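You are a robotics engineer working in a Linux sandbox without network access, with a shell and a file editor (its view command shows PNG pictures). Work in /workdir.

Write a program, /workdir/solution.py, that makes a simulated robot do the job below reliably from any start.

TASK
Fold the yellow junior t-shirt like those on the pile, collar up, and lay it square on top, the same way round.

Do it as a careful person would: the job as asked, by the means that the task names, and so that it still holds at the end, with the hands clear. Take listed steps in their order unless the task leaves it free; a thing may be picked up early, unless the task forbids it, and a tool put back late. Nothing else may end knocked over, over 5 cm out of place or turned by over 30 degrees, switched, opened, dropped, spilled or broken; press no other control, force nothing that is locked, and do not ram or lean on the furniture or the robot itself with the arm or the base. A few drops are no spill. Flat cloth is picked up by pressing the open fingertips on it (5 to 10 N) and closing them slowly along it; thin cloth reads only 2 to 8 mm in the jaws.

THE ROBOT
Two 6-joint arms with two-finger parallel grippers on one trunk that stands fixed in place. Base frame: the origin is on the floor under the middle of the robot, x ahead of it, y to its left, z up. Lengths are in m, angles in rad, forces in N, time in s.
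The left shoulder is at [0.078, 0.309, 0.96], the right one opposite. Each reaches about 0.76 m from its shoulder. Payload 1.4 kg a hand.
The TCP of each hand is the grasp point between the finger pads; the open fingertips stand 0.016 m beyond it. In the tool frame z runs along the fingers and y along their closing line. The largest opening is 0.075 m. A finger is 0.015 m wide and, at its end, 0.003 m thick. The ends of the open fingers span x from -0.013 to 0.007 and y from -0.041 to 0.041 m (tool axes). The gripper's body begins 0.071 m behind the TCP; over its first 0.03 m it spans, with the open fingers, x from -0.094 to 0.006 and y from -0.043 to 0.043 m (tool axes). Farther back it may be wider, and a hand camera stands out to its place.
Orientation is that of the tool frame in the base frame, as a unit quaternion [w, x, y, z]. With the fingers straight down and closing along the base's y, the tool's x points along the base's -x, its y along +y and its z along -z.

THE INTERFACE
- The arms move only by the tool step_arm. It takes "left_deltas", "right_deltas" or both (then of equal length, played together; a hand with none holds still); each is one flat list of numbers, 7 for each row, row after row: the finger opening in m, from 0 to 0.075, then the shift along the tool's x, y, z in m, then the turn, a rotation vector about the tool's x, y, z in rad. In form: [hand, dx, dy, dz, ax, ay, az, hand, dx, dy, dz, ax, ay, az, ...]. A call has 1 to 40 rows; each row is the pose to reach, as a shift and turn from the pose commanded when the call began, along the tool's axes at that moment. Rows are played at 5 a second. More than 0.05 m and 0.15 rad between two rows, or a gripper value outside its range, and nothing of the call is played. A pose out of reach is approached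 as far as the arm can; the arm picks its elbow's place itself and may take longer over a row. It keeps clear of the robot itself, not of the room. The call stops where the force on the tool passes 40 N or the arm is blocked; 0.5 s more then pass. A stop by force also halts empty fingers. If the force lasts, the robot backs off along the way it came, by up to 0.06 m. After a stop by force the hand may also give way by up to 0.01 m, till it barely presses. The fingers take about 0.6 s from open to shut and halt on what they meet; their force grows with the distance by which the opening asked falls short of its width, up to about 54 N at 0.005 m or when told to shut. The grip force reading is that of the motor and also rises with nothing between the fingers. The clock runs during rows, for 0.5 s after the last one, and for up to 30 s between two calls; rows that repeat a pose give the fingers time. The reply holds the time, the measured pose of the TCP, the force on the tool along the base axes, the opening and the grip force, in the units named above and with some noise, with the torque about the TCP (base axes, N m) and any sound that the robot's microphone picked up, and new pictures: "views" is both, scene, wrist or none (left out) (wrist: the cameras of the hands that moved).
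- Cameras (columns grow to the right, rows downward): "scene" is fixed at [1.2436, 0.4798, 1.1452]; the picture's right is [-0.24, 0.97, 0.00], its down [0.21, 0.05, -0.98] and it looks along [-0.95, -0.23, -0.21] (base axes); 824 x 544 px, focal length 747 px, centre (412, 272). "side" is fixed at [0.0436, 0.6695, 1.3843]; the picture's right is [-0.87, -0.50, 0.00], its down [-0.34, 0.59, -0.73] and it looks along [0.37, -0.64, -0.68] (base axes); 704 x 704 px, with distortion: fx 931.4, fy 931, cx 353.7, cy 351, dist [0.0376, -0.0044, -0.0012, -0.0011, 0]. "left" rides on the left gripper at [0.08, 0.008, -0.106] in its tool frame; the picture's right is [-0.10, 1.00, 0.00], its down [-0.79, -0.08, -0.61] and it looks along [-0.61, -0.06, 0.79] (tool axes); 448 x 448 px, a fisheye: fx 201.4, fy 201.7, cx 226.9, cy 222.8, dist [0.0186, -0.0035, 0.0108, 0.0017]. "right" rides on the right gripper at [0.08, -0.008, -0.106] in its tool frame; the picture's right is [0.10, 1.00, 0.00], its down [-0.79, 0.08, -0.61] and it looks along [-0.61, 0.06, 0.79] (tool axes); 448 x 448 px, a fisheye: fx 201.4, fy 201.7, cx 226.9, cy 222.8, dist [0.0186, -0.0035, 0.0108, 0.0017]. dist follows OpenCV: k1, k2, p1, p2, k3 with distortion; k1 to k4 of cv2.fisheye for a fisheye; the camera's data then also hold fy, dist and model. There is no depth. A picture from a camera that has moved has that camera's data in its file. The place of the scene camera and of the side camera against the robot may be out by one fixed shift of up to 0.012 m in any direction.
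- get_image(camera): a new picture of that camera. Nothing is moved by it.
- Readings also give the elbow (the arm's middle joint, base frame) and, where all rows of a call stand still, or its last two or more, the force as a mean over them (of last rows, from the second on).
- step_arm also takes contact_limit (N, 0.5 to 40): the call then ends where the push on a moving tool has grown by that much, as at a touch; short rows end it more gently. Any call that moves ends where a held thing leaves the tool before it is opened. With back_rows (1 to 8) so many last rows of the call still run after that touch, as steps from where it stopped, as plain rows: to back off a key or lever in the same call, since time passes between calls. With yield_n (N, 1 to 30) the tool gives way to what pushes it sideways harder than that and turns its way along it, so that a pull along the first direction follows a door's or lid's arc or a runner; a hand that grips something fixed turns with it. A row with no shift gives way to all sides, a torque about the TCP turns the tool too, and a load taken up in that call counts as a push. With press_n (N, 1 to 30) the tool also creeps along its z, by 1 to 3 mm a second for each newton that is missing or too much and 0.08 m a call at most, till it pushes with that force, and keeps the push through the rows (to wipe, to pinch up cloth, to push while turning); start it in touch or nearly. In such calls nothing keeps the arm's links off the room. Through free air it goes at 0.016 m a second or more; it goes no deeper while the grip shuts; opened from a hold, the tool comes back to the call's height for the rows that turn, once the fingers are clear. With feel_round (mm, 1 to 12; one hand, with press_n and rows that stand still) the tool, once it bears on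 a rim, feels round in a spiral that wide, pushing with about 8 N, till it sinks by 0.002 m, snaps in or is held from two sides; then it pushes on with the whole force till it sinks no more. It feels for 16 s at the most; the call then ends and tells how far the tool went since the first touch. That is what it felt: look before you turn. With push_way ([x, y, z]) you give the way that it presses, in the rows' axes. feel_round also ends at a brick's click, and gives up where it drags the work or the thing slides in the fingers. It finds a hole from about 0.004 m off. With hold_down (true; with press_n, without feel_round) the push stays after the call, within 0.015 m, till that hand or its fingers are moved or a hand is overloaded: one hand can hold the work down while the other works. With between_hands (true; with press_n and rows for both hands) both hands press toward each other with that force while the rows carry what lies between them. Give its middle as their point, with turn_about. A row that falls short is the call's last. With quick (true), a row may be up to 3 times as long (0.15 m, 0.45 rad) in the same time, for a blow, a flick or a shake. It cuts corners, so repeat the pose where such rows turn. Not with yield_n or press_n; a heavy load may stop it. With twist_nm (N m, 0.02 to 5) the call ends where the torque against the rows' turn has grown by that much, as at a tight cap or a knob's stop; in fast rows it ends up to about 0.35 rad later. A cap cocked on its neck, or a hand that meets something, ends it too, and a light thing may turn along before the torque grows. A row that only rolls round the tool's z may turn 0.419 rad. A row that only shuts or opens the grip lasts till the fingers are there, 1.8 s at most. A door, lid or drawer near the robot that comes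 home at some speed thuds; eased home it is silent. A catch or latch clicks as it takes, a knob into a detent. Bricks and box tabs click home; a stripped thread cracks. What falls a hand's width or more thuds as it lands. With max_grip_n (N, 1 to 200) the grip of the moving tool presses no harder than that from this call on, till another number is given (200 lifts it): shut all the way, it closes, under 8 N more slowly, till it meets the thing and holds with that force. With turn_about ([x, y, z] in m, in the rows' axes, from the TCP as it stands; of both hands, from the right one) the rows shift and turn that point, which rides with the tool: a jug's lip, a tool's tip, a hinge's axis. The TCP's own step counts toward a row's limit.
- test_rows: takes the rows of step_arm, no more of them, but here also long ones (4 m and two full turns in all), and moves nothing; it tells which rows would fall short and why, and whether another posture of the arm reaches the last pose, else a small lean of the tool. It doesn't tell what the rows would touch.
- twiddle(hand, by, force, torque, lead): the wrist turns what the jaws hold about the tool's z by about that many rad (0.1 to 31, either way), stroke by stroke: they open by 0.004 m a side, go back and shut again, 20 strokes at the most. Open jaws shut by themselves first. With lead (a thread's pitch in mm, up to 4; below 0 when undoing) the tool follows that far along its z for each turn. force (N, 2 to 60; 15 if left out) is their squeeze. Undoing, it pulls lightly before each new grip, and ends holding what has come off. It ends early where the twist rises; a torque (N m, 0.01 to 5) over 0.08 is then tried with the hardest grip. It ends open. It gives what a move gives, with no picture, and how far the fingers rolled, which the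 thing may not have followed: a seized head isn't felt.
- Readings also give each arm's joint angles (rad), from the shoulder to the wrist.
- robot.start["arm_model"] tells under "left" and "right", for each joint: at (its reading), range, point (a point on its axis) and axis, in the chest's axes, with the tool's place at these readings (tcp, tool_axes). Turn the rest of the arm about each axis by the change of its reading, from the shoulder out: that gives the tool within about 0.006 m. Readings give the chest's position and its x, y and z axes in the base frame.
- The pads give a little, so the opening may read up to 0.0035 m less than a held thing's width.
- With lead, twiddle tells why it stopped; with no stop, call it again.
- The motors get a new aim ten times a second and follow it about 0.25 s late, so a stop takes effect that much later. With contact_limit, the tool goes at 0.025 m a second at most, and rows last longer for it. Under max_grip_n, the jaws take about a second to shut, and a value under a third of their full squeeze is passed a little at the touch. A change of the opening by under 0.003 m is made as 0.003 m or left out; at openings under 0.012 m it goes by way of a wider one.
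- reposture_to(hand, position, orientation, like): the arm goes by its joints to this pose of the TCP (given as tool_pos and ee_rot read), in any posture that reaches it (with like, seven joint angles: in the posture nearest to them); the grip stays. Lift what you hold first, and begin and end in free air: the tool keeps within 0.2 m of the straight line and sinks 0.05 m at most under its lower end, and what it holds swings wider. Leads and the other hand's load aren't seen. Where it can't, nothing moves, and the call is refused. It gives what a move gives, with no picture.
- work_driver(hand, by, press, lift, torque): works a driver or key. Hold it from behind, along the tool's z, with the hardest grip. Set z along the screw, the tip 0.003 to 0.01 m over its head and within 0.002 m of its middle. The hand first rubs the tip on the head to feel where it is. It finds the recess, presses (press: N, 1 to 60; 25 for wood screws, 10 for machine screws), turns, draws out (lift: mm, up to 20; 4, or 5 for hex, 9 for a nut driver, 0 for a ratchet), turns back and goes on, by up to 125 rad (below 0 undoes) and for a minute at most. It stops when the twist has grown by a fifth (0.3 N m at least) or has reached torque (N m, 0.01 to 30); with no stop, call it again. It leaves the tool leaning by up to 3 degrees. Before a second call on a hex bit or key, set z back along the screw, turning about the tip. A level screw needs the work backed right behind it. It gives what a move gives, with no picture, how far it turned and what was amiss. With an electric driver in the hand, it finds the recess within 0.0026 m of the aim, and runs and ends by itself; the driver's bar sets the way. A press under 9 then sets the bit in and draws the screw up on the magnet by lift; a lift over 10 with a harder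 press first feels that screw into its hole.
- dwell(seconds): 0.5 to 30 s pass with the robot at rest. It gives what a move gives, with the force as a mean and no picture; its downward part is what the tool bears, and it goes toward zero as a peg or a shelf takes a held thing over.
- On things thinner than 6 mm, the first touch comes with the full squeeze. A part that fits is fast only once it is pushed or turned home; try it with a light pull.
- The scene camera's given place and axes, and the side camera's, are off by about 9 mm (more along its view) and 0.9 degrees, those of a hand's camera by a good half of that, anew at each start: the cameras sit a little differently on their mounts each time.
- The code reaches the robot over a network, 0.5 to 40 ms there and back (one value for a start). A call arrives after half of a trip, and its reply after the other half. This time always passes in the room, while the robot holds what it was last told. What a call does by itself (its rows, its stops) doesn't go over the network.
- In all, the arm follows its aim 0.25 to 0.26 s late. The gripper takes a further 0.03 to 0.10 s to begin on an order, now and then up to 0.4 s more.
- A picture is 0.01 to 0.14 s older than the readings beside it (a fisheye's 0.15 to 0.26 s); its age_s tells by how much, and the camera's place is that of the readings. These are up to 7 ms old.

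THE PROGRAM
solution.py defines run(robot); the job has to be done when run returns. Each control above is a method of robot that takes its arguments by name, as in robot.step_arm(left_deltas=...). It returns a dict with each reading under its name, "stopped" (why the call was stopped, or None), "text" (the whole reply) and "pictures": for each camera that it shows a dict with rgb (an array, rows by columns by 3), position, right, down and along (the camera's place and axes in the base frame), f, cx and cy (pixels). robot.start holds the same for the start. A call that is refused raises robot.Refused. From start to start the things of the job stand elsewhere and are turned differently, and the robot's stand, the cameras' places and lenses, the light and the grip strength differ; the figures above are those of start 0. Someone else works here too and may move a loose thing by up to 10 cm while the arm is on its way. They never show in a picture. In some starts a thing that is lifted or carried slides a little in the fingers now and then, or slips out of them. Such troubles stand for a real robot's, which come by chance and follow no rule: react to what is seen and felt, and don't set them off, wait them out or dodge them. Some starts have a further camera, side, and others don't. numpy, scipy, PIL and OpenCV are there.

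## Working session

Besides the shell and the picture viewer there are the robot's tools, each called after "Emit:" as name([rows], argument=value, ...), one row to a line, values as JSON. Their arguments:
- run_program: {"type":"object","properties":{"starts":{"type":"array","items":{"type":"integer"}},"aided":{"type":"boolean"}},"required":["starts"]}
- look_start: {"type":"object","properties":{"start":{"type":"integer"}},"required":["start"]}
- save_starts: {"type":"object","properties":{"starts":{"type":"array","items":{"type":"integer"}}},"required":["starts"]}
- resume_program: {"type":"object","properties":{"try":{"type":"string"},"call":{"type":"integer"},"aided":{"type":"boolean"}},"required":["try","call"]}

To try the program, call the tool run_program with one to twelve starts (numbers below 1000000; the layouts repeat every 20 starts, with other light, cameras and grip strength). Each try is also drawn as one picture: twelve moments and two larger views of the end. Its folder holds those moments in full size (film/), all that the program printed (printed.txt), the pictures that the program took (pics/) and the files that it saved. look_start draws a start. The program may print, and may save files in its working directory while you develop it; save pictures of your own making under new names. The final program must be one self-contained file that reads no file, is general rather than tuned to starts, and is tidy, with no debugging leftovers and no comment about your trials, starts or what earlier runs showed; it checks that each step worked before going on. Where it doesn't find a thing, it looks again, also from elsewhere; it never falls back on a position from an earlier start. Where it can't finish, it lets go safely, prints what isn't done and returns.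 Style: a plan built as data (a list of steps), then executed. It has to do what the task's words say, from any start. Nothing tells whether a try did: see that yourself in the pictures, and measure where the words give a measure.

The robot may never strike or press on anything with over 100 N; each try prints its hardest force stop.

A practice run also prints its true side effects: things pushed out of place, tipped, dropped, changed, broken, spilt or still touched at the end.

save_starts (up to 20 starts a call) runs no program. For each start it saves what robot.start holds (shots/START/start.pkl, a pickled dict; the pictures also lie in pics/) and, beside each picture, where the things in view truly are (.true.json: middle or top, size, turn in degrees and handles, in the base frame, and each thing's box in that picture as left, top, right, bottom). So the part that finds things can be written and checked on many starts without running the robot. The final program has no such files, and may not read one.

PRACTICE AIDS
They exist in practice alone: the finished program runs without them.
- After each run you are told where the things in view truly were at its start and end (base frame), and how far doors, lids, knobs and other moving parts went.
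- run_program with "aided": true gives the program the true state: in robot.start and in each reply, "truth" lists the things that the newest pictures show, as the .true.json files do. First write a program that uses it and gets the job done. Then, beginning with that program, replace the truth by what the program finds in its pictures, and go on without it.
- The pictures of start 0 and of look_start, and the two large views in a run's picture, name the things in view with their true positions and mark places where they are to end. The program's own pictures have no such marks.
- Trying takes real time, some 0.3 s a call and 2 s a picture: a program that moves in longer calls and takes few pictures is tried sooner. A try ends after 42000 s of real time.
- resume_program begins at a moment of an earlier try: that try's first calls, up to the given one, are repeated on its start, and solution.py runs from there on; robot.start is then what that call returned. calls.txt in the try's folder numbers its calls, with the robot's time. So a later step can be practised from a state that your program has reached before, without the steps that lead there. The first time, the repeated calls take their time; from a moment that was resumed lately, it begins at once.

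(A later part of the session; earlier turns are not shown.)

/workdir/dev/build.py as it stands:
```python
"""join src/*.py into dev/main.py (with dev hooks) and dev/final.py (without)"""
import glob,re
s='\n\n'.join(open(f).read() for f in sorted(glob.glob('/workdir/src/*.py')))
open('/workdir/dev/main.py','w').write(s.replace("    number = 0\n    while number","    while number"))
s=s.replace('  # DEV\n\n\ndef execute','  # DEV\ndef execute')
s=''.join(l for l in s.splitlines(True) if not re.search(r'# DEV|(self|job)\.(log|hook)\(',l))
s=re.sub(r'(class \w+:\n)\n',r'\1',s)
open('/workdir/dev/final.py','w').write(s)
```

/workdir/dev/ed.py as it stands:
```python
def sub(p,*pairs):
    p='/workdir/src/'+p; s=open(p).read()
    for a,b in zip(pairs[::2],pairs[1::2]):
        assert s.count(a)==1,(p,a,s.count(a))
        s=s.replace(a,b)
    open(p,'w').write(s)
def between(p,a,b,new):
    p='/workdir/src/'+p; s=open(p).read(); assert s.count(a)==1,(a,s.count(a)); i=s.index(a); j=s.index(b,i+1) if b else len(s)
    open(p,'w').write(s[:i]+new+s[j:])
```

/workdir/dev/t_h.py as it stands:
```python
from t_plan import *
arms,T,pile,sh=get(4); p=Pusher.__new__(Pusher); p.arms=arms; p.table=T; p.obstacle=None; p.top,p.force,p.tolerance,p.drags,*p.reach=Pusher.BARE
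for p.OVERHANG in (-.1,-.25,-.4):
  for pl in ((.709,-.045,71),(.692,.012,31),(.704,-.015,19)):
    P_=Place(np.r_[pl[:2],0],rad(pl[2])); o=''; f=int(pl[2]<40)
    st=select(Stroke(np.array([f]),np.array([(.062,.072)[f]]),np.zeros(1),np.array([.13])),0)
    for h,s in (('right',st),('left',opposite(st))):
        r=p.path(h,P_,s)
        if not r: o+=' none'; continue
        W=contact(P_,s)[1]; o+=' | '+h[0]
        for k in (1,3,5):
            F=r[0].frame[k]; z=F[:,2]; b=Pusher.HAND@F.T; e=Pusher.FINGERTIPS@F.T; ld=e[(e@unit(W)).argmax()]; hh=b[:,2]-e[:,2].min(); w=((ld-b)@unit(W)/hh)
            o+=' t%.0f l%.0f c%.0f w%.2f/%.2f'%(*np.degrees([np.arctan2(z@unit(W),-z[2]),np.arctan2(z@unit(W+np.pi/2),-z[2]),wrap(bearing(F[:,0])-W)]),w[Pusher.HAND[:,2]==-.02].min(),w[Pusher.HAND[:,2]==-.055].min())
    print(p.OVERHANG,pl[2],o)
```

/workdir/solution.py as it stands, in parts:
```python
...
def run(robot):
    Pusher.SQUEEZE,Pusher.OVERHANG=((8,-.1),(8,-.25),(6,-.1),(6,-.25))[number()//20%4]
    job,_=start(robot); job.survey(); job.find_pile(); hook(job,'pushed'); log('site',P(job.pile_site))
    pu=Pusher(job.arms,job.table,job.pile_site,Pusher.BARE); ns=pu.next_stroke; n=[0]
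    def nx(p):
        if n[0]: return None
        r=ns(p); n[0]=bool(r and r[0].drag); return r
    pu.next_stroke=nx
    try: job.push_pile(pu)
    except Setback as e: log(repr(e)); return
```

```bash
cd /workdir/dev; PYTHONPATH=. python3 -c "
from ed import *
sub('e_push.py','rad([0, 8, 14, 21, 28, 35, 43])','rad([8, 14, 21, 28, 35, 43])','8.0, -0.25','8.0, -1.0','SQUEEZE, FARTHER = 7.0, 0.035','SQUEEZE, FARTHER = 4.5, 0.06')"; python3 build.py; sed -i 's/(-.1,-.25,-.4)/(-.6,-1.,)/' t_h.py; python3 t_h.py; python3 t_plan.py 4 6 | sed 's/S1.*) A/A/'; sed -i 's|((8,-.1),(8,-.25),(6,-.1),(6,-.25))|((4,-1.),(5.5,-1.),(4,-.6),(5.5,-.6))|' ../solution.py
```

```text
-0.6 71  | r t8 l-30 c81 w-0.18/-0.37 t8 l-10 c89 w-0.15/-0.33 t8 l0 c105 w-0.36/-0.53 | l t35 l46 c171 w-0.39/-0.58 t28 l33 c170 w-0.41/-0.54 t28 l33 c170 w-0.41/-0.54
-0.6 31  | r t8 l-40 c79 w-0.21/-0.43 t8 l-40 c90 w-0.23/-0.47 t8 l-40 c87 w-0.23/-0.46 | l t14 l-0 c112 w-0.31/-0.47 t8 l-0 c97 w-0.25/-0.42 t8 l-0 c101 w-0.30/-0.47
-0.6 19  | r t8 l-40 c79 w-0.21/-0.43 t8 l-40 c79 w-0.21/-0.43 t8 l-40 c79 w-0.21/-0.43 | l t8 l40 c-89 w-0.23/-0.47 t8 l40 c-82 w-0.22/-0.44 t8 l40 c-89 w-0.23/-0.47
-1.0 71  | r t8 l-20 c-137 w-0.78/-0.93 t8 l-20 c-142 w-0.79/-0.92 t8 l-20 c-137 w-0.78/-0.93 | l t21 l42 c172 w-0.74/-1.01 t8 l20 c161 w-0.75/-0.82 t8 l20 c161 w-0.75/-0.82
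-1.0 31  | r t21 l-42 c177 w-0.59/-0.84 t8 l-20 c175 w-0.79/-0.93 t8 l-20 c174 w-0.78/-0.93 | l t8 l20 c145 w-0.79/-0.90 t8 l20 c140 w-0.79/-0.92 t8 l20 c143 w-0.79/-0.91
-1.0 19  | r t8 l-20 c-164 w-0.75/-0.85 t8 l-20 c-164 w-0.75/-0.85 t8 l-20 c-165 w-0.75/-0.85 | l t8 l20 c139 w-0.78/-0.92 t8 l20 c143 w-0.79/-0.91 t8 l20 c138 w-0.78/-0.93
4 pile (0.69 -0.09 50) A (0.44 0.16 45) B (0.61 -0.18 90) cost 2.44 0.86 5+2s
    out r3:51/13 rl0:110/8 l2:84/14 left 0.007 0 | back r0:95/13 l3:73/28 left 0.016 1
6 pile (0.69 0.01 31) A (0.44 0.16 45) B (0.61 -0.18 90) cost 2.66 1.01 6+2s
    out rl1:150/4 l3:73/35 l2:73/14 left 0.007 1 | back r0:73/43 r0:95/27 r0:73/35 l3:18/35 left 0.001 1
```

```bash
cd /workdir; cat solution.py; wc -l src/*.py
```

```text
import sys; sys.path.insert(0,'/workdir/dev')
from devrun import *
def run(robot):
    Pusher.SQUEEZE,Pusher.OVERHANG=((4,-1.),(5.5,-1.),(4,-.6),(5.5,-.6))[number()//20%4]
    job,_=start(robot); job.survey(); job.find_pile(); hook(job,'pushed'); log('site',P(job.pile_site))
    pu=Pusher(job.arms,job.table,job.pile_site,Pusher.BARE); ns=pu.next_stroke; n=[0]
    def nx(p):
        if n[0]: return None
        r=ns(p); n[0]=bool(r and r[0].drag); return r
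    pu.next_stroke=nx
    try: job.push_pile(pu)
    except Setback as e: log(repr(e)); return
  103 src/a_head.py
  438 src/b_arm.py
  247 src/c_view.py
  228 src/d_find.py
  186 src/e_push.py
  117 src/f_site.py
  320 src/g_job.py
   47 src/h_plan.py
 1686 total
```

Emit:
run_program(starts=[6,26,46,66,4,24,44,64], aided=true)

```text
start 6: the program ran to its end; ended at 72 s after 26 calls; force stops 0; side effects: junior tee is still touched; picture: runs/090_start6/film.png
truly, at the start (base frame, m): yellow junior t-shirt middle [0.441, 0.092, 0.77], its own corners (two of the hem, then the upper outer ends) [[0.41, 0.074, 0.742], [0.457, 0.073, 0.742], [0.513, 0.035, 0.741], [0.395, 0.176, 0.741]], the middle of its top edge [0.491, 0.134, 0.741], 21% lying open
truly, at the end (base frame, m): yellow junior t-shirt middle [0.441, 0.092, 0.77], its own corners (two of the hem, then the upper outer ends) [[0.41, 0.074, 0.742], [0.457, 0.073, 0.742], [0.513, 0.035, 0.741], [0.395, 0.176, 0.741]], the middle of its top edge [0.491, 0.134, 0.741], 21% lying open; folded yellow t-shirt middle [0.681, 0.006, 0.792], turned -66.0 degrees; folded yellow t-shirt middle [0.69, 0.007, 0.771], turned -59.0 degrees; folded yellow t-shirt middle [0.701, 0.006, 0.75], turned -60.0 degrees

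start 26: the program ran to its end; ended at 70 s after 22 calls; force stops 0; side effects: junior pile is still touched; picture: runs/090_start26/film.png
truly, at the start (base frame, m): yellow junior t-shirt middle [0.441, 0.092, 0.77], its own corners (two of the hem, then the upper outer ends) [[0.41, 0.074, 0.742], [0.457, 0.073, 0.742], [0.513, 0.035, 0.741], [0.395, 0.176, 0.741]], the middle of its top edge [0.491, 0.134, 0.741], 21% lying open
truly, at the end (base frame, m): yellow junior t-shirt middle [0.441, 0.092, 0.77], its own corners (two of the hem, then the upper outer ends) [[0.41, 0.074, 0.742], [0.457, 0.073, 0.742], [0.513, 0.035, 0.741], [0.395, 0.176, 0.741]], the middle of its top edge [0.491, 0.134, 0.741], 21% lying open; folded yellow t-shirt middle [0.7, 0.011, 0.75], turned -61.0 degrees; folded yellow t-shirt middle [0.693, 0.014, 0.771], turned -57.0 degrees; folded yellow t-shirt middle [0.694, 0.028, 0.792], turned -58.0 degrees

start 46: the program ran to its end; ended at 84 s after 31 calls; force stops 0; side effects: junior pile was pushed out of place; picture: runs/090_start46/film.png
truly, at the start (base frame, m): yellow junior t-shirt middle [0.441, 0.092, 0.77], its own corners (two of the hem, then the upper outer ends) [[0.41, 0.074, 0.742], [0.457, 0.073, 0.742], [0.513, 0.035, 0.741], [0.395, 0.176, 0.741]], the middle of its top edge [0.491, 0.134, 0.741], 21% lying open
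truly, at the end (base frame, m): yellow junior t-shirt middle [0.438, 0.091, 0.769], its own corners (two of the hem, then the upper outer ends) [[0.409, 0.074, 0.742], [0.457, 0.073, 0.741], [0.506, 0.03, 0.741], [0.395, 0.176, 0.741]], the middle of its top edge [0.491, 0.134, 0.741], 21% lying open; folded yellow t-shirt middle [0.582, -0.041, 0.792], turned -52.0 degrees; folded yellow t-shirt middle [0.674, 0.0, 0.771], turned -61.0 degrees; folded yellow t-shirt middle [0.685, 0.002, 0.75], turned -63.0 degrees

start 66: the program ran to its end; ended at 85 s after 31 calls; force stops 0; side effects: none; picture: runs/090_start66/film.png
truly, at the start (base frame, m): yellow junior t-shirt middle [0.441, 0.092, 0.77], its own corners (two of the hem, then the upper outer ends) [[0.41, 0.074, 0.742], [0.457, 0.073, 0.742], [0.513, 0.035, 0.741], [0.395, 0.176, 0.741]], the middle of its top edge [0.491, 0.134, 0.741], 21% lying open
truly, at the end (base frame, m): yellow junior t-shirt middle [0.439, 0.091, 0.769], its own corners (two of the hem, then the upper outer ends) [[0.409, 0.074, 0.742], [0.457, 0.073, 0.741], [0.505, 0.032, 0.741], [0.395, 0.176, 0.741]], the middle of its top edge [0.491, 0.134, 0.741], 21% lying open; folded yellow t-shirt middle [0.573, -0.04, 0.792], turned -52.0 degrees; folded yellow t-shirt middle [0.614, -0.014, 0.771], turned -48.0 degrees; folded yellow t-shirt middle [0.662, -0.005, 0.75], turned -62.0 degrees

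start 4: the program ran to its end; ended at 102 s after 46 calls; force stops 0; side effects: junior pile was pushed out of place; picture: runs/090_start4/film.png
truly, at the start (base frame, m): yellow junior t-shirt middle [0.45, 0.074, 0.77], its own corners (two of the hem, then the upper outer ends) [[0.423, 0.049, 0.742], [0.469, 0.059, 0.742], [0.532, 0.033, 0.741], [0.387, 0.146, 0.741]], the middle of its top edge [0.49, 0.125, 0.741], 20% lying open
truly, at the end (base frame, m): yellow junior t-shirt middle [0.449, 0.074, 0.77], its own corners (two of the hem, then the upper outer ends) [[0.423, 0.049, 0.742], [0.469, 0.059, 0.742], [0.532, 0.033, 0.741], [0.387, 0.146, 0.741]], the middle of its top edge [0.49, 0.125, 0.741], 20% lying open; folded yellow t-shirt middle [0.756, -0.109, 0.792], turned -22.0 degrees; folded yellow t-shirt middle [0.755, -0.102, 0.771], turned -27.0 degrees; folded yellow t-shirt middle [0.756, -0.1, 0.75], turned -27.0 degrees

start 24: the program ran to its end; ended at 102 s after 46 calls; force stops 0; side effects: junior pile was pushed out of place; picture: runs/090_start24/film.png
truly, at the start (base frame, m): yellow junior t-shirt middle [0.45, 0.074, 0.77], its own corners (two of the hem, then the upper outer ends) [[0.423, 0.049, 0.742], [0.469, 0.059, 0.742], [0.532, 0.033, 0.741], [0.387, 0.146, 0.741]], the middle of its top edge [0.49, 0.125, 0.741], 20% lying open
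truly, at the end (base frame, m): yellow junior t-shirt middle [0.449, 0.074, 0.77], its own corners (two of the hem, then the upper outer ends) [[0.423, 0.049, 0.742], [0.469, 0.059, 0.742], [0.532, 0.033, 0.741], [0.387, 0.146, 0.741]], the middle of its top edge [0.49, 0.125, 0.741], 20% lying open; folded yellow t-shirt middle [0.756, -0.11, 0.792], turned -32.0 degrees; folded yellow t-shirt middle [0.756, -0.099, 0.771], turned -33.0 degrees; folded yellow t-shirt middle [0.757, -0.097, 0.75], turned -34.0 degrees

start 44: the program ran to its end; ended at 101 s after 46 calls; force stops 0; side effects: none; picture: runs/090_start44/film.png
truly, at the start (base frame, m): yellow junior t-shirt middle [0.45, 0.074, 0.77], its own corners (two of the hem, then the upper outer ends) [[0.423, 0.049, 0.742], [0.469, 0.059, 0.742], [0.532, 0.033, 0.741], [0.387, 0.146, 0.741]], the middle of its top edge [0.49, 0.125, 0.741], 20% lying open
truly, at the end (base frame, m): yellow junior t-shirt middle [0.449, 0.074, 0.77], its own corners (two of the hem, then the upper outer ends) [[0.423, 0.049, 0.742], [0.469, 0.059, 0.742], [0.532, 0.033, 0.741], [0.387, 0.146, 0.741]], the middle of its top edge [0.49, 0.125, 0.741], 20% lying open; folded yellow t-shirt middle [0.719, -0.09, 0.792], turned -30.0 degrees; folded yellow t-shirt middle [0.718, -0.089, 0.771], turned -29.0 degrees; folded yellow t-shirt middle [0.721, -0.091, 0.75], turned -28.0 degrees

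start 64: the program ran to its end; ended at 102 s after 46 calls; force stops 0; side effects: junior pile was pushed out of place; picture: runs/090_start64/film.png
truly, at the start (base frame, m): yellow junior t-shirt middle [0.45, 0.074, 0.77], its own corners (two of the hem, then the upper outer ends) [[0.423, 0.049, 0.742], [0.469, 0.059, 0.742], [0.532, 0.033, 0.741], [0.387, 0.146, 0.741]], the middle of its top edge [0.49, 0.125, 0.741], 20% lying open
truly, at the end (base frame, m): yellow junior t-shirt middle [0.449, 0.074, 0.769], its own corners (two of the hem, then the upper outer ends) [[0.423, 0.049, 0.742], [0.469, 0.059, 0.742], [0.532, 0.033, 0.741], [0.387, 0.146, 0.741]], the middle of its top edge [0.49, 0.125, 0.741], 20% lying open; folded yellow t-shirt middle [0.756, -0.083, 0.792], turned -32.0 degrees; folded yellow t-shirt middle [0.754, -0.08, 0.771], turned -31.0 degrees; folded yellow t-shirt middle [0.758, -0.083, 0.75], turned -30.0 degrees
```

```bash
cd /workdir; cat src/a_head.py src/e_push.py src/f_site.py src/h_plan.py
```

```text
"""Fold the loose t-shirt like those on the pile and lay it square on top."""
import re
from collections import namedtuple

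import cv2
import numpy as np
from numpy import radians as rad
from scipy import ndimage
from scipy.optimize import least_squares, minimize
from scipy.spatial import ConvexHull
from scipy.spatial.transform import Rotation

HANDS = ("left", "right")
TABLE = 0.738  # height of the table top
TRAVEL = 0.90  # fingertips at this height clear all that lies on the table
PILE_TOP = 0.802
HALF = np.array([0.1145, 0.0945])  # half the pile's length and width
FOLD_LINE = 0.098  # from the shirt's middle to where its side is folded under
PRINT_LEVEL = 0.793  # height of the print on the pile
# The middles of the print's flag and green from the middle of a folded shirt: toward the collar, to the left.
FLAG, GREEN = np.array([0.003, -0.007, 0.0]), np.array([-0.056, 0.0015, 0.0])
UP = np.array([0.0, 0.0, 1.0])

Pose = namedtuple("Pose", "tip frame")
Place = namedtuple("Place", "middle heading")  # on the table; a shirt's heading points to its collar


class Setback(Exception):
    """A step did not work and has to be done again."""


class Crumpled(Setback):
    """The shirt has to be opened out anew."""


def other(hand):
    return HANDS[hand == "left"]


def unit(angle):
    return np.stack([np.cos(angle), np.sin(angle), np.zeros_like(angle, float)], -1)


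def at(point, z):
    return np.array([point[0], point[1], z])


def bearing(vector):
    return np.arctan2(vector[..., 1], vector[..., 0])


def wrap(angle):
    return (angle + np.pi) % (2 * np.pi) - np.pi


def length(vector):
    return np.linalg.norm(vector, axis=-1)


def combinations(*values):
    """Every combination of the values, as one flat array for each."""
    return [grid.ravel() for grid in np.meshgrid(*values, indexing="ij")]


def select(record, index):
    return type(record)(*(field[index] for field in record))


def turn(axis, angle):
    """Rotation matrices about the base axis 0, 1 or 2."""
    angle = np.asarray(angle, float)
    i, j = (axis + 1) % 3, (axis + 2) % 3
    matrix = np.zeros(angle.shape + (3, 3))
    matrix[..., axis, axis] = 1
    matrix[..., i, i] = matrix[..., j, j] = np.cos(angle)
    matrix[..., j, i] = np.sin(angle)
    matrix[..., i, j] = -np.sin(angle)
    return matrix


def spin(vector):
    """Rotation matrices from rotation vectors."""
    vector = np.asarray(vector, float)
    return Rotation.from_rotvec(vector.reshape(-1, 3)).as_matrix().reshape(vector.shape + (3,))


def rotvec(first, second):
    """The turn from one frame to another, in the axes of the first."""
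    return Rotation.from_matrix(np.swapaxes(first, -1, -2) @ second).as_rotvec()


def downward(yaw, tilt=0.0, toward=None):
    """Fingers down, the camera looking along yaw; then the tips swung by tilt toward a heading."""
    toward = yaw if toward is None else toward
    return turn(2, toward) @ turn(1, -tilt) @ turn(2, yaw - toward) @ np.diag([-1.0, 1.0, -1.0])


def abreast(middle, ahead, width, lean=0.0, tilt=0.0):
    """Both hands side by side, cameras outward, the tips leaning together and tilted ahead."""
    swing = spin(-tilt * unit(ahead + np.pi / 2))
    return {hand: Pose(middle + side * width / 2 * unit(ahead + np.pi / 2),
                       swing @ downward(ahead - side * np.pi / 2, lean))
            for hand, side in zip(HANDS, (1, -1))}
# ---------------------------------------------------------------- sliding the pile

# A fingertip pushes on a face (0: toward the collar, then on round to the left), so far to the left
# of the pile's point of balance, over that distance. With a drag, the other hand presses on the
# opposite face, and both draw the pile so far to the left between them.
Stroke = namedtuple("Stroke", "face side distance drag")
BALANCE = -0.008  # that point, from the pile's middle toward the collar
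DEPTHS, SIDES_OF_FACE = HALF[[0, 1, 0, 1]] + [BALANCE, 0, -BALANCE, 0], np.array([0.054, 0.064, 0.054, 0.064])
GYRATION = 0.0061  # square of the radius at which the table's friction acts on the pile


def pushed(place, stroke, share=1.0):
    """Where a stroke, or a share of it, leaves the pile."""
    distance = share * stroke.distance
    swing = -distance * stroke.side / GYRATION
    way, heading = place.heading + stroke.face * np.pi / 2 + swing / 2, place.heading + swing
    chord = (distance * np.sinc(swing / 2 / np.pi))[..., None] * unit(way)
    chord = chord + np.asarray(share * stroke.drag)[..., None] * unit(way + np.pi / 2)
    return Place(place.middle + chord + BALANCE * (unit(place.heading) - unit(heading)), heading)


def opposite(stroke):
    return Stroke((stroke.face + 2) % 4, -stroke.side, stroke.distance, -stroke.drag)


def contact(place, stroke):
    """Where the fingertip is when it touches the pile, and which way it pushes."""
    way = place.heading + stroke.face * np.pi / 2
    offset = stroke.side[..., None] * unit(way + np.pi / 2) - DEPTHS[stroke.face][..., None] * unit(way)
    return place.middle + BALANCE * unit(place.heading) + offset, way


def misplacement(place, goal):
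    return length(place.middle - goal.middle), abs(wrap(place.heading - goal.heading))


class Pusher:
    """Plans strokes on the pile's lowest shirt that take the pile to a goal."""

    # Without and with the folded shirt riding on it: the pile's top, the force that slides it, how near its goal it
    # should end, how far it may be dragged, and how near to the arm's base and how far from it it can be pushed,
    # by the angle between push and arm.
    ANGLES = rad([0, 30, 60, 90, 120, 150, 180])
    BARE = PILE_TOP + 0.003, 1.5, 0.03, [0.07, 0.11, 0.15], [0.33, 0.25, 0.21, 0, 0, 0, 0], [0.715, 0.72, 0.685, 0.645, 0.56, 0.48, 0.41]
    LADEN = PILE_TOP + 0.04, 1.9, 0.022, [], [0.38, 0.3, 0.24, 0, 0, 0, 0], [0.715, 0.715, 0.67, 0.6, 0.5, 0.43, 0.38]
    CELL, CELLS = np.array([0.02, 0.02, rad(10)]), np.array([35, 41, 29])  # the grid of places round the goal
    HOPELESS, OVERHANG = 8.0, -1.0
    SQUEEZE, FARTHER = 4.5, 0.06  # for the pile held between both hands: their force, and their gain in reach
    # The corners of the closed fingertips, and the rest of the hand: fingers, body, rail, camera and wrist.
    FINGERTIPS = np.column_stack(combinations([-0.005, 0.01], [-0.004, 0.004], [0.0]))
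    HAND = np.array([(x, side * y, -z) for side in (-1, 1) for x, y, z in [
        *((x, y, z) for y, z in ((0.01, 0.02), (0.019, 0.04), (0.031, 0.055), (0.032, 0.08)) for x in (0.01, -0.005 - z)),
        (0.01, 0.043, 0.087), (-0.091, 0.043, 0.087), (-0.037, 0.068, 0.116), (-0.105, 0, 0.116),
        (0.075, 0.02, 0.1), (0.105, 0.02, 0.125), (-0.041, 0.04, 0.18)]])

    def __init__(self, arms, table, goal, load, obstacle=None, outward=False):
        """Work out, for a grid of places, the cost of getting to the goal from each, or outward from it to each."""
        self.arms, self.table, self.goal, self.obstacle = arms, table, goal, obstacle
        self.top, self.force, self.tolerance, self.drags, *self.reach = load
        self.failed = []  # where strokes began that came to grief
        self.visited = []  # where the pile has been
        x, y, swing = combinations(*((np.arange(n) - n // 2) * cell for n, cell in zip(self.CELLS, self.CELL)))
        places = Place(goal.middle + np.column_stack([x, y, 0 * x]), goal.heading + swing)
        usable = np.nonzero((table.depth(places.middle) > 0.08) & (abs(places.middle[:, 0] - 0.5) < 0.26))[0]
        moves = []
        for stroke in map(Stroke._make, zip(*self.strokes(7, [0.02, 0.04, 0.065, 0.095]))):
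            costs = self.cost(pushed(select(places, usable), stroke, -1.0 * outward), stroke).min(0)
            starts = usable[np.isfinite(costs)]
            moves.append((starts.astype(np.int32), costs[np.isfinite(costs)].astype(np.float32),
                          self.cells(pushed(select(places, starts), stroke, -1.0 if outward else 1.0))))
        values = self.untidiness(places)
        for _ in range(14):
            self.values = ndimage.gaussian_filter(values.reshape(self.CELLS), 0.4)
            for starts, costs, ends in moves:
                values[starts] = np.minimum(values[starts], costs + self.lookup(ends))

    def strokes(self, sides, distances):
        """Strokes that keep well away from the pile's corners."""
        face, side, distance = combinations(np.arange(4), np.linspace(-1, 1, sides), distances)
        pushes = Stroke(face, side * SIDES_OF_FACE[face], distance, 0 * distance)
        face, side, drag = combinations([0, 1], [-1, 1], self.drags)
        drags = Stroke(face, side * (SIDES_OF_FACE[face] + 0.008), 0 * drag, side * drag)
        strokes = Stroke(*map(np.concatenate, zip(pushes, drags)))
        return select(strokes, abs(pushed(Place(0, 0), strokes).heading) < 0.85)

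    def cells(self, places):
        offsets = np.column_stack([(places.middle - self.goal.middle)[:, :2], wrap(places.heading - self.goal.heading)])
        return (offsets / self.CELL + self.CELLS // 2).T.astype(np.float32)

    def lookup(self, cells):
        return ndimage.map_coordinates(self.values, cells, order=1, cval=self.HOPELESS)

    def untidiness(self, place):
        """The cost of leaving the pile at a place."""
        away, askew = misplacement(place, self.goal)
        error = (away ** 2 + (0.12 * askew) ** 2) / self.tolerance ** 2
        return np.minimum(0.2 * error + 0.1 * error ** 2, self.HOPELESS)

    def remaining(self, places):
        """The cost of getting to the goal from each place."""
        return np.minimum(self.untidiness(places), self.lookup(self.cells(places)))

    def cost(self, place, stroke):
        """The cost of strokes for each hand, with the other's part in them."""
        costs = self.effort(place, stroke)
        if np.any(stroke.drag):
            costs += np.where(stroke.drag, 1.7 + self.effort(place, opposite(stroke))[::-1], 0)
        return costs

    def effort(self, place, stroke):
        margins, trespass = 1.0, 0.0
        for share in (0, 1):
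            now = pushed(place, stroke, share)
            tip, way = contact(now, stroke)
            offsets = tip - [[at(self.arms[hand].base, 0)] for hand in HANDS]
            angles = abs(wrap(way - bearing(offsets)))
            near, far = (np.interp(angles, self.ANGLES, limits) for limits in self.reach)
            far += self.FARTHER * (stroke.drag != 0)
            for margin in (self.table.depth(now.middle) - 0.08, self.table.depth(tip - 0.03 * unit(way)),
                           tip[:, 0] - 0.245 - 0.11 * np.maximum(0, np.cos(way)), length(offsets) - near, far - length(offsets)):
                margins = np.minimum(margins, margin)
            if self.obstacle:
                points = np.concatenate([pile_points(now)[..., [0, 2, 6, 8], :], (tip - 0.03 * unit(way))[:, None]], 1)
                trespass += np.maximum(0, self.obstacle.depth(points).max(1) + 0.01)
        return np.where(margins < 0, np.inf,
                        0.13 + 10 * stroke.distance ** 2 + 6 * np.maximum(0, 0.02 - margins) + 10 * trespass)

    def next_stroke(self, place):
        """The best stroke, with the path of each hand in it; None if the pile is best left where it is."""
        strokes = self.strokes(19, np.arange(0.018, 0.1, 0.011))
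        ends = pushed(place, strokes)
        totals = self.cost(place, strokes) + self.remaining(ends)
        for away, askew in (misplacement(ends, earlier) for earlier in self.visited):
            totals += 0.25 * np.exp(-(away / 0.035) ** 2 - (askew / 0.3) ** 2)
        self.visited.append(place)
        for tip in self.failed:
            totals += length(contact(place, strokes)[0] - tip) < 0.04
        for side, index in zip(*np.unravel_index(np.argsort(totals, axis=None)[:150], totals.shape)):
            if totals[side, index] < self.untidiness(place):
                hand, stroke = HANDS[side], select(strokes, index)
                paths = {hand: self.path(hand, place, stroke)}
                if stroke.drag:
                    paths[other(hand)] = self.path(other(hand), place, opposite(stroke))
                if all(paths.values()):
                    return stroke, paths
        return None

    def postures(self, hand, tip, way, stroke):
        """Postures, with their costs, in which the closed fingers meet the pile steeply, and at its lowest shirt first."""
        arm, slope = self.arms[hand], self.OVERHANG if stroke.drag else 0.05  # fingers that squeeze must not ride up
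        yaw, tilt, lean = combinations(rad(np.arange(-110, 111, 10)), rad([8, 14, 21, 28, 35, 43]), rad(np.arange(-50, 51, 10)))
        frames = spin(-tilt[:, None] * unit(way + np.pi / 2)) @ downward(bearing(tip - arm.base) + yaw, lean, way + np.pi / 2)
        ends, body = (points @ frames.transpose(0, 2, 1) for points in (self.FINGERTIPS, self.HAND))
        leading = ends[np.arange(len(ends)), (ends @ unit(way)).argmax(1)]
        lowest = ends[..., 2].min(1)
        q, _ = solved = arm.solve(tip - np.column_stack([leading[:, :2], lowest]), frames)
        freedom = np.minimum(arm.freedom(*solved, arm.pose(q).tip, frames), 2.8 - q[:, 2])
        heights = body[..., 2] - lowest[:, None]
        behind = np.minimum(*((leading[:, None] - body) @ unit(way + error) for error in (-0.1, 0.1)))
        beside = abs(stroke.side + (body - leading[:, None]) @ unit(way + np.pi / 2)) - HALF[1 - stroke.face % 2] - 0.02
        clearance = np.minimum(np.max([TABLE + heights - self.top - 0.01, behind - slope * heights, beside], 0),
                               heights - 0.006 + 0.1 * self.HAND[:, 2]).min(1)
        wedge = (behind / heights)[:, self.HAND[:, 2] == -0.02].min(1)
        fault = 40 * np.maximum(0, 0.08 - freedom) + 300 * np.maximum(0, -clearance)
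        return q, fault + 0.2 * (1 + frames[:, 2, 2]) + 0.6 * np.maximum(0, wedge - slope - 0.1) + 40 * (leading[:, 2] - lowest)

    def path(self, hand, place, stroke):
        """The hand's poses from before a stroke till after it, and the forces it exerts; None if it has none."""
        tips, ways = contact(pushed(place, stroke, np.array([0, 0, 0.25, 0.5, 0.75, 1, 1])), stroke)
        ahead, loaded = np.array([[-0.025, 0, 0.003, 0.003, 0.003, 0.003, -0.02], [0, 1 if stroke.drag else 0.3, 1, 1, 1, 1, 0]])
        forces = (self.SQUEEZE if stroke.drag else self.force) * unit(ways) + np.sign(stroke.drag) * self.force / 2 * unit(ways + np.pi / 2)
        layers = []
        for tip, way in zip(tips + ahead[:, None] * unit(ways) + TABLE * UP, ways):
            q, cost = self.postures(hand, tip, way, stroke)
            q, cost = q[cost < 1], cost[cost < 1]
            if not len(q):
                return None
            totals = cost[None] + (layers[-1][2][:, None] + ((q - layers[-1][0][:, None]) ** 2).sum(-1) if layers else 0)
            layers.append((q, totals.argmin(0), totals.min(0)))
        choice, path = layers[-1][2].argmin(), []
        for q, came_from, _ in layers[::-1]:
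            path.insert(0, q[choice])
            choice = came_from[choice]
        if abs(np.diff(path, axis=0)).max() < 0.9:
            return self.arms[hand].pose(np.array(path)), loaded[:, None] * forces
        return None
# ---------------------------------------------------------------- where the shirt is laid

# A way of laying down what hangs from both hands, which stand abreast, from a place on that level;
# the last two fields give the area covered: its ends, and half its width at each.
Laying = namedtuple("Laying", "width lean level path extent half_widths")
# A stop on its path. Distance ahead, height and the fingers' forward tilt are for both hands, or for the left and the right.
Stop = namedtuple("Stop", "ahead height tilt aside", defaults=(0, 0))

BY_SLEEVES = Laying(0.42, 10, TABLE, [(-0.04, 0.44, 0), (-0.08, 0.34, 0), (0.19, 0.07, 0), (0.23, 0.035, 0)], (0, 0.3), (0.2, 0.2))
BY_HEM = Laying(0.31, 10, TABLE, [(0.25, 0.47, 0), (0.4, 0.44, 0), (0.38, 0.38, 0), (0.03, 0.05, 0), (0, 0.02, 0)],
                (0, 0.4), (0.22, 0.22))
IN_HALF = Laying(0.28, 10, TABLE, [(0.12, 0.3), (0.175, 0.26), (0.145, 0.205), (0.1, 0.168), (0, 0.135, 10),
                                   (-0.085, 0.045, 20), (-0.11, 0.02, 22)], (-0.155, 0.14), (0.18, 0.24))
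BY_SIDE = Laying(0.148, 23, TABLE, [(-0.09, 0.05, 0), (-0.02, 0.2, 0), (0.02, 0.36, 0)], None, None)
ON_PILE = Laying(0.157, 22, PILE_TOP, [
    (-0.05, 0.33, 45, 0.005), (-0.05, (0.29, 0.26), 45, 0.01), ((-0.01, -0.02), (0.25, 0.218), 50, 0.015),
    ((0.06, 0.07), (0.205, 0.192), 50, 0.015), ((0.114, 0.162), (0.162, 0.172), 50, 0.015),
    ((0.082, 0.105), 0.135, 50, 0.01), (0.03, 0.1, 52), (-0.03, 0.07, 55), (-0.07, 0.035, 55)], None, None)


def waypoints(laying, place):
    path = []
    for stop in (Stop(*entry) for entry in laying.path):
        path.append({})
        for hand, ahead, height, tilt in zip(HANDS, *(np.broadcast_to(value, 2) for value in stop[:3])):
            middle = at(place.middle, laying.level) + turn(2, place.heading) @ [ahead, stop.aside, height]
            path[-1][hand] = abreast(middle, place.heading, laying.width, rad(laying.lean), rad(tilt))[hand]
    return path


def crosswise(place):
    """The same place, facing the shirt's right side."""
    return Place(place.middle, place.heading - np.pi / 2)


def side_grip(place):
    """The hands on the left fold line of the shirt folded in half."""
    return abreast(at(place.middle + FOLD_LINE * unit(place.heading + np.pi / 2), TABLE), place.heading - np.pi / 2,
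                   0.14, rad(25))


def strain(motion, path, grip=None):
    """How hard it is for the arms to go along a path and to pinch with given poses."""
    costs = np.array([motion.choose(poses)[1] for poses in path])
    total = 0.04 * costs.sum() + np.maximum(0, costs - 3.2).sum() + costs[-1]
    if grip:
        joints, cost = motion.choose(grip, level=12)
        twists = [motion.arms[hand].pose(q).frame[:, 1] @ grip[hand].frame[:, 0] for hand, q in joints.items()]
        total += 2 * cost + 6 * np.square(twists).sum()
    return total


def places(xs, ys, headings):
    x, y, heading = combinations(xs, ys, rad(headings))
    return Place(np.column_stack([x, y, 0 * x]), heading)


def overlap(laying, sites, pile):
    """How far the area covered at each site reaches into the pile's room."""
    local = (pile_points(pile) - sites.middle[:, None]) @ turn(2, sites.heading)
    inside = np.minimum(np.minimum(local[..., 0] - laying.extent[0], laying.extent[1] - local[..., 0]),
                        np.interp(local[..., 0], laying.extent, laying.half_widths) - abs(local[..., 1]))
    return np.maximum(0, inside.max(1) + 0.02)


def clear_of(pile, laying, site):
    """The site, moved ahead as far as the pile's true place calls for."""
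    sites = Place(site.middle + np.outer(np.arange(0, 0.061, 0.01), unit(site.heading)), np.full(7, site.heading))
    return select(sites, overlap(laying, sites, pile).argmin())


def cheapest(costs, further):
    """The index whose cost, with its further cost, is the least."""
    best = np.inf, None
    for i in np.argsort(costs):
        if costs[i] < best[0]:
            best = min(best, (costs[i] + further(i), i))
    return best[1]


def spreading_site(motion, table, piles, laying, borne, grip):
    """Where the shirt's near end is best laid: it needs the table from so far ahead, and is taken up so far ahead."""
    sites = places(np.arange(0.28, 0.56, 0.03), np.arange(-0.2, 0.33, 0.04), np.arange(-15, 61, 15))
    costs = 30 * np.maximum(0, -table.depth(rectangle(sites, borne, grip + 0.15, 0.19)).min(1))
    costs += sum(40 * overlap(laying, sites, pile) for pile in piles)
    costs += 3 * abs(sites.middle[:, 0] + grip - 0.36) + 4 * (sites.middle[:, 1] - 0.08) ** 2 + 0.6 * sites.heading ** 2

    def effort(i):
        site = select(sites, i)
        path = waypoints(laying, site)
        return strain(motion, [path[1], path[-1]],
                      abreast(at(site.middle + grip * unit(site.heading), TABLE), site.heading, 0.28, rad(10)))

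    return select(sites, cheapest(costs, effort))


def folding_sites(motion, table, pushers):
    """Places for the shirt folded in half and for the pile beside it, where both arms work best."""
    halves = places(np.arange(0.44, 0.59, 0.035), np.arange(-0.08, 0.19, 0.03), [35, 45, 55])
    overhang = np.maximum(0, -table.depth(rectangle(halves, -0.1, 0.2, 0.14)).min(1))
    half_costs = 30 * overhang
    for i in np.nonzero(overhang < 0.04)[0]:
        site = select(halves, i)
        half_costs[i] += strain(motion, [waypoints(IN_HALF, site)[k] for k in (1, -1)], side_grip(site))
    half_costs[overhang >= 0.04] = np.inf
    piles = places(np.arange(0.37, 0.62, 0.03), np.arange(-0.36, 0.37, 0.02), [50, 60, 70, 80, 90])
    pile_costs = np.mean([pusher.remaining(piles) for pusher in pushers], 0) + 2 * (piles.middle[:, 1] > 0)
    pile_costs[table.depth(piles.middle) < 0.09] = np.inf
    pairs = np.array([half_costs + 40 * overlap(IN_HALF, halves, pile) for pile in map(Place._make, zip(*piles))])
    pile_costs += pairs.min(1)
    best = np.inf, None
    for i in np.argsort(pile_costs):
        if pile_costs[i] < best[0]:
            middle, heading = crosswise(select(piles, i))
            path = waypoints(ON_PILE, Place(middle + turn(2, heading) @ [0.006, -0.013, 0], heading))  # with reach to spare
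            best = min(best, (pile_costs[i] + strain(motion, [path[k] for k in (0, 4, -1)]), i))
    return select(halves, pairs[best[1]].argmin()), select(piles, best[1])
# ---------------------------------------------------------------- the plan

Step = namedtuple("Step", "name action tries")
PLAN = [
    Step("find the pile and the loose shirt", Job.survey, 3),
    Step("open the shirt out", Job.open_out, 4),
    Step("spread the shirt flat", Job.spread, 4),
    Step("slide the pile to where both hands reach it", Job.fetch_pile, 3),
    Step("fold the shirt in half", Job.fold_in_half, 4),
    Step("fold its sides under and lay it on the pile", Job.fold_onto_pile, 4),
    Step("pat the folded shirt even", Job.pat_down, 2),
    Step("slide the pile back to its place", Job.return_pile, 3),
]
ANEW, TIDY_UP = 1, len(PLAN) - 1  # the steps to go on with when the shirt is crumpled, and when a step is given up


def run(robot):
    job = Job(robot)
    execute(job)  # DEV


def execute(job, number=0):  # DEV
    robot = job.motion.robot  # DEV
    failures, undone = dict.fromkeys(PLAN, 0), []
    number = 0
    while number < len(PLAN):
        step = PLAN[number]
        job.failures = failures[step]
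        job.log('>>', step.action.__name__)
        try:
            step.action(job)
            number += 1
        except (Setback, robot.Refused) as setback:
            print(f"Could not {step.name}: {setback}")
            job.log('>> SETBACK', repr(setback))
            job.hook('setback')
            failures[step] += 1
            if failures[step] == step.tries:
                undone += PLAN[number:max(TIDY_UP, number + 1)]
                number = max(TIDY_UP, number + 1)
            elif isinstance(setback, Crumpled):
                number = ANEW
            try:
                job.free_hands()
            except (Setback, robot.Refused) as trouble:
                print(f"Could not lay the shirt down: {trouble}")
    print("Not done: " + "; ".join(step.name for step in undone) if undone else "The shirt lies folded on the pile.")
```

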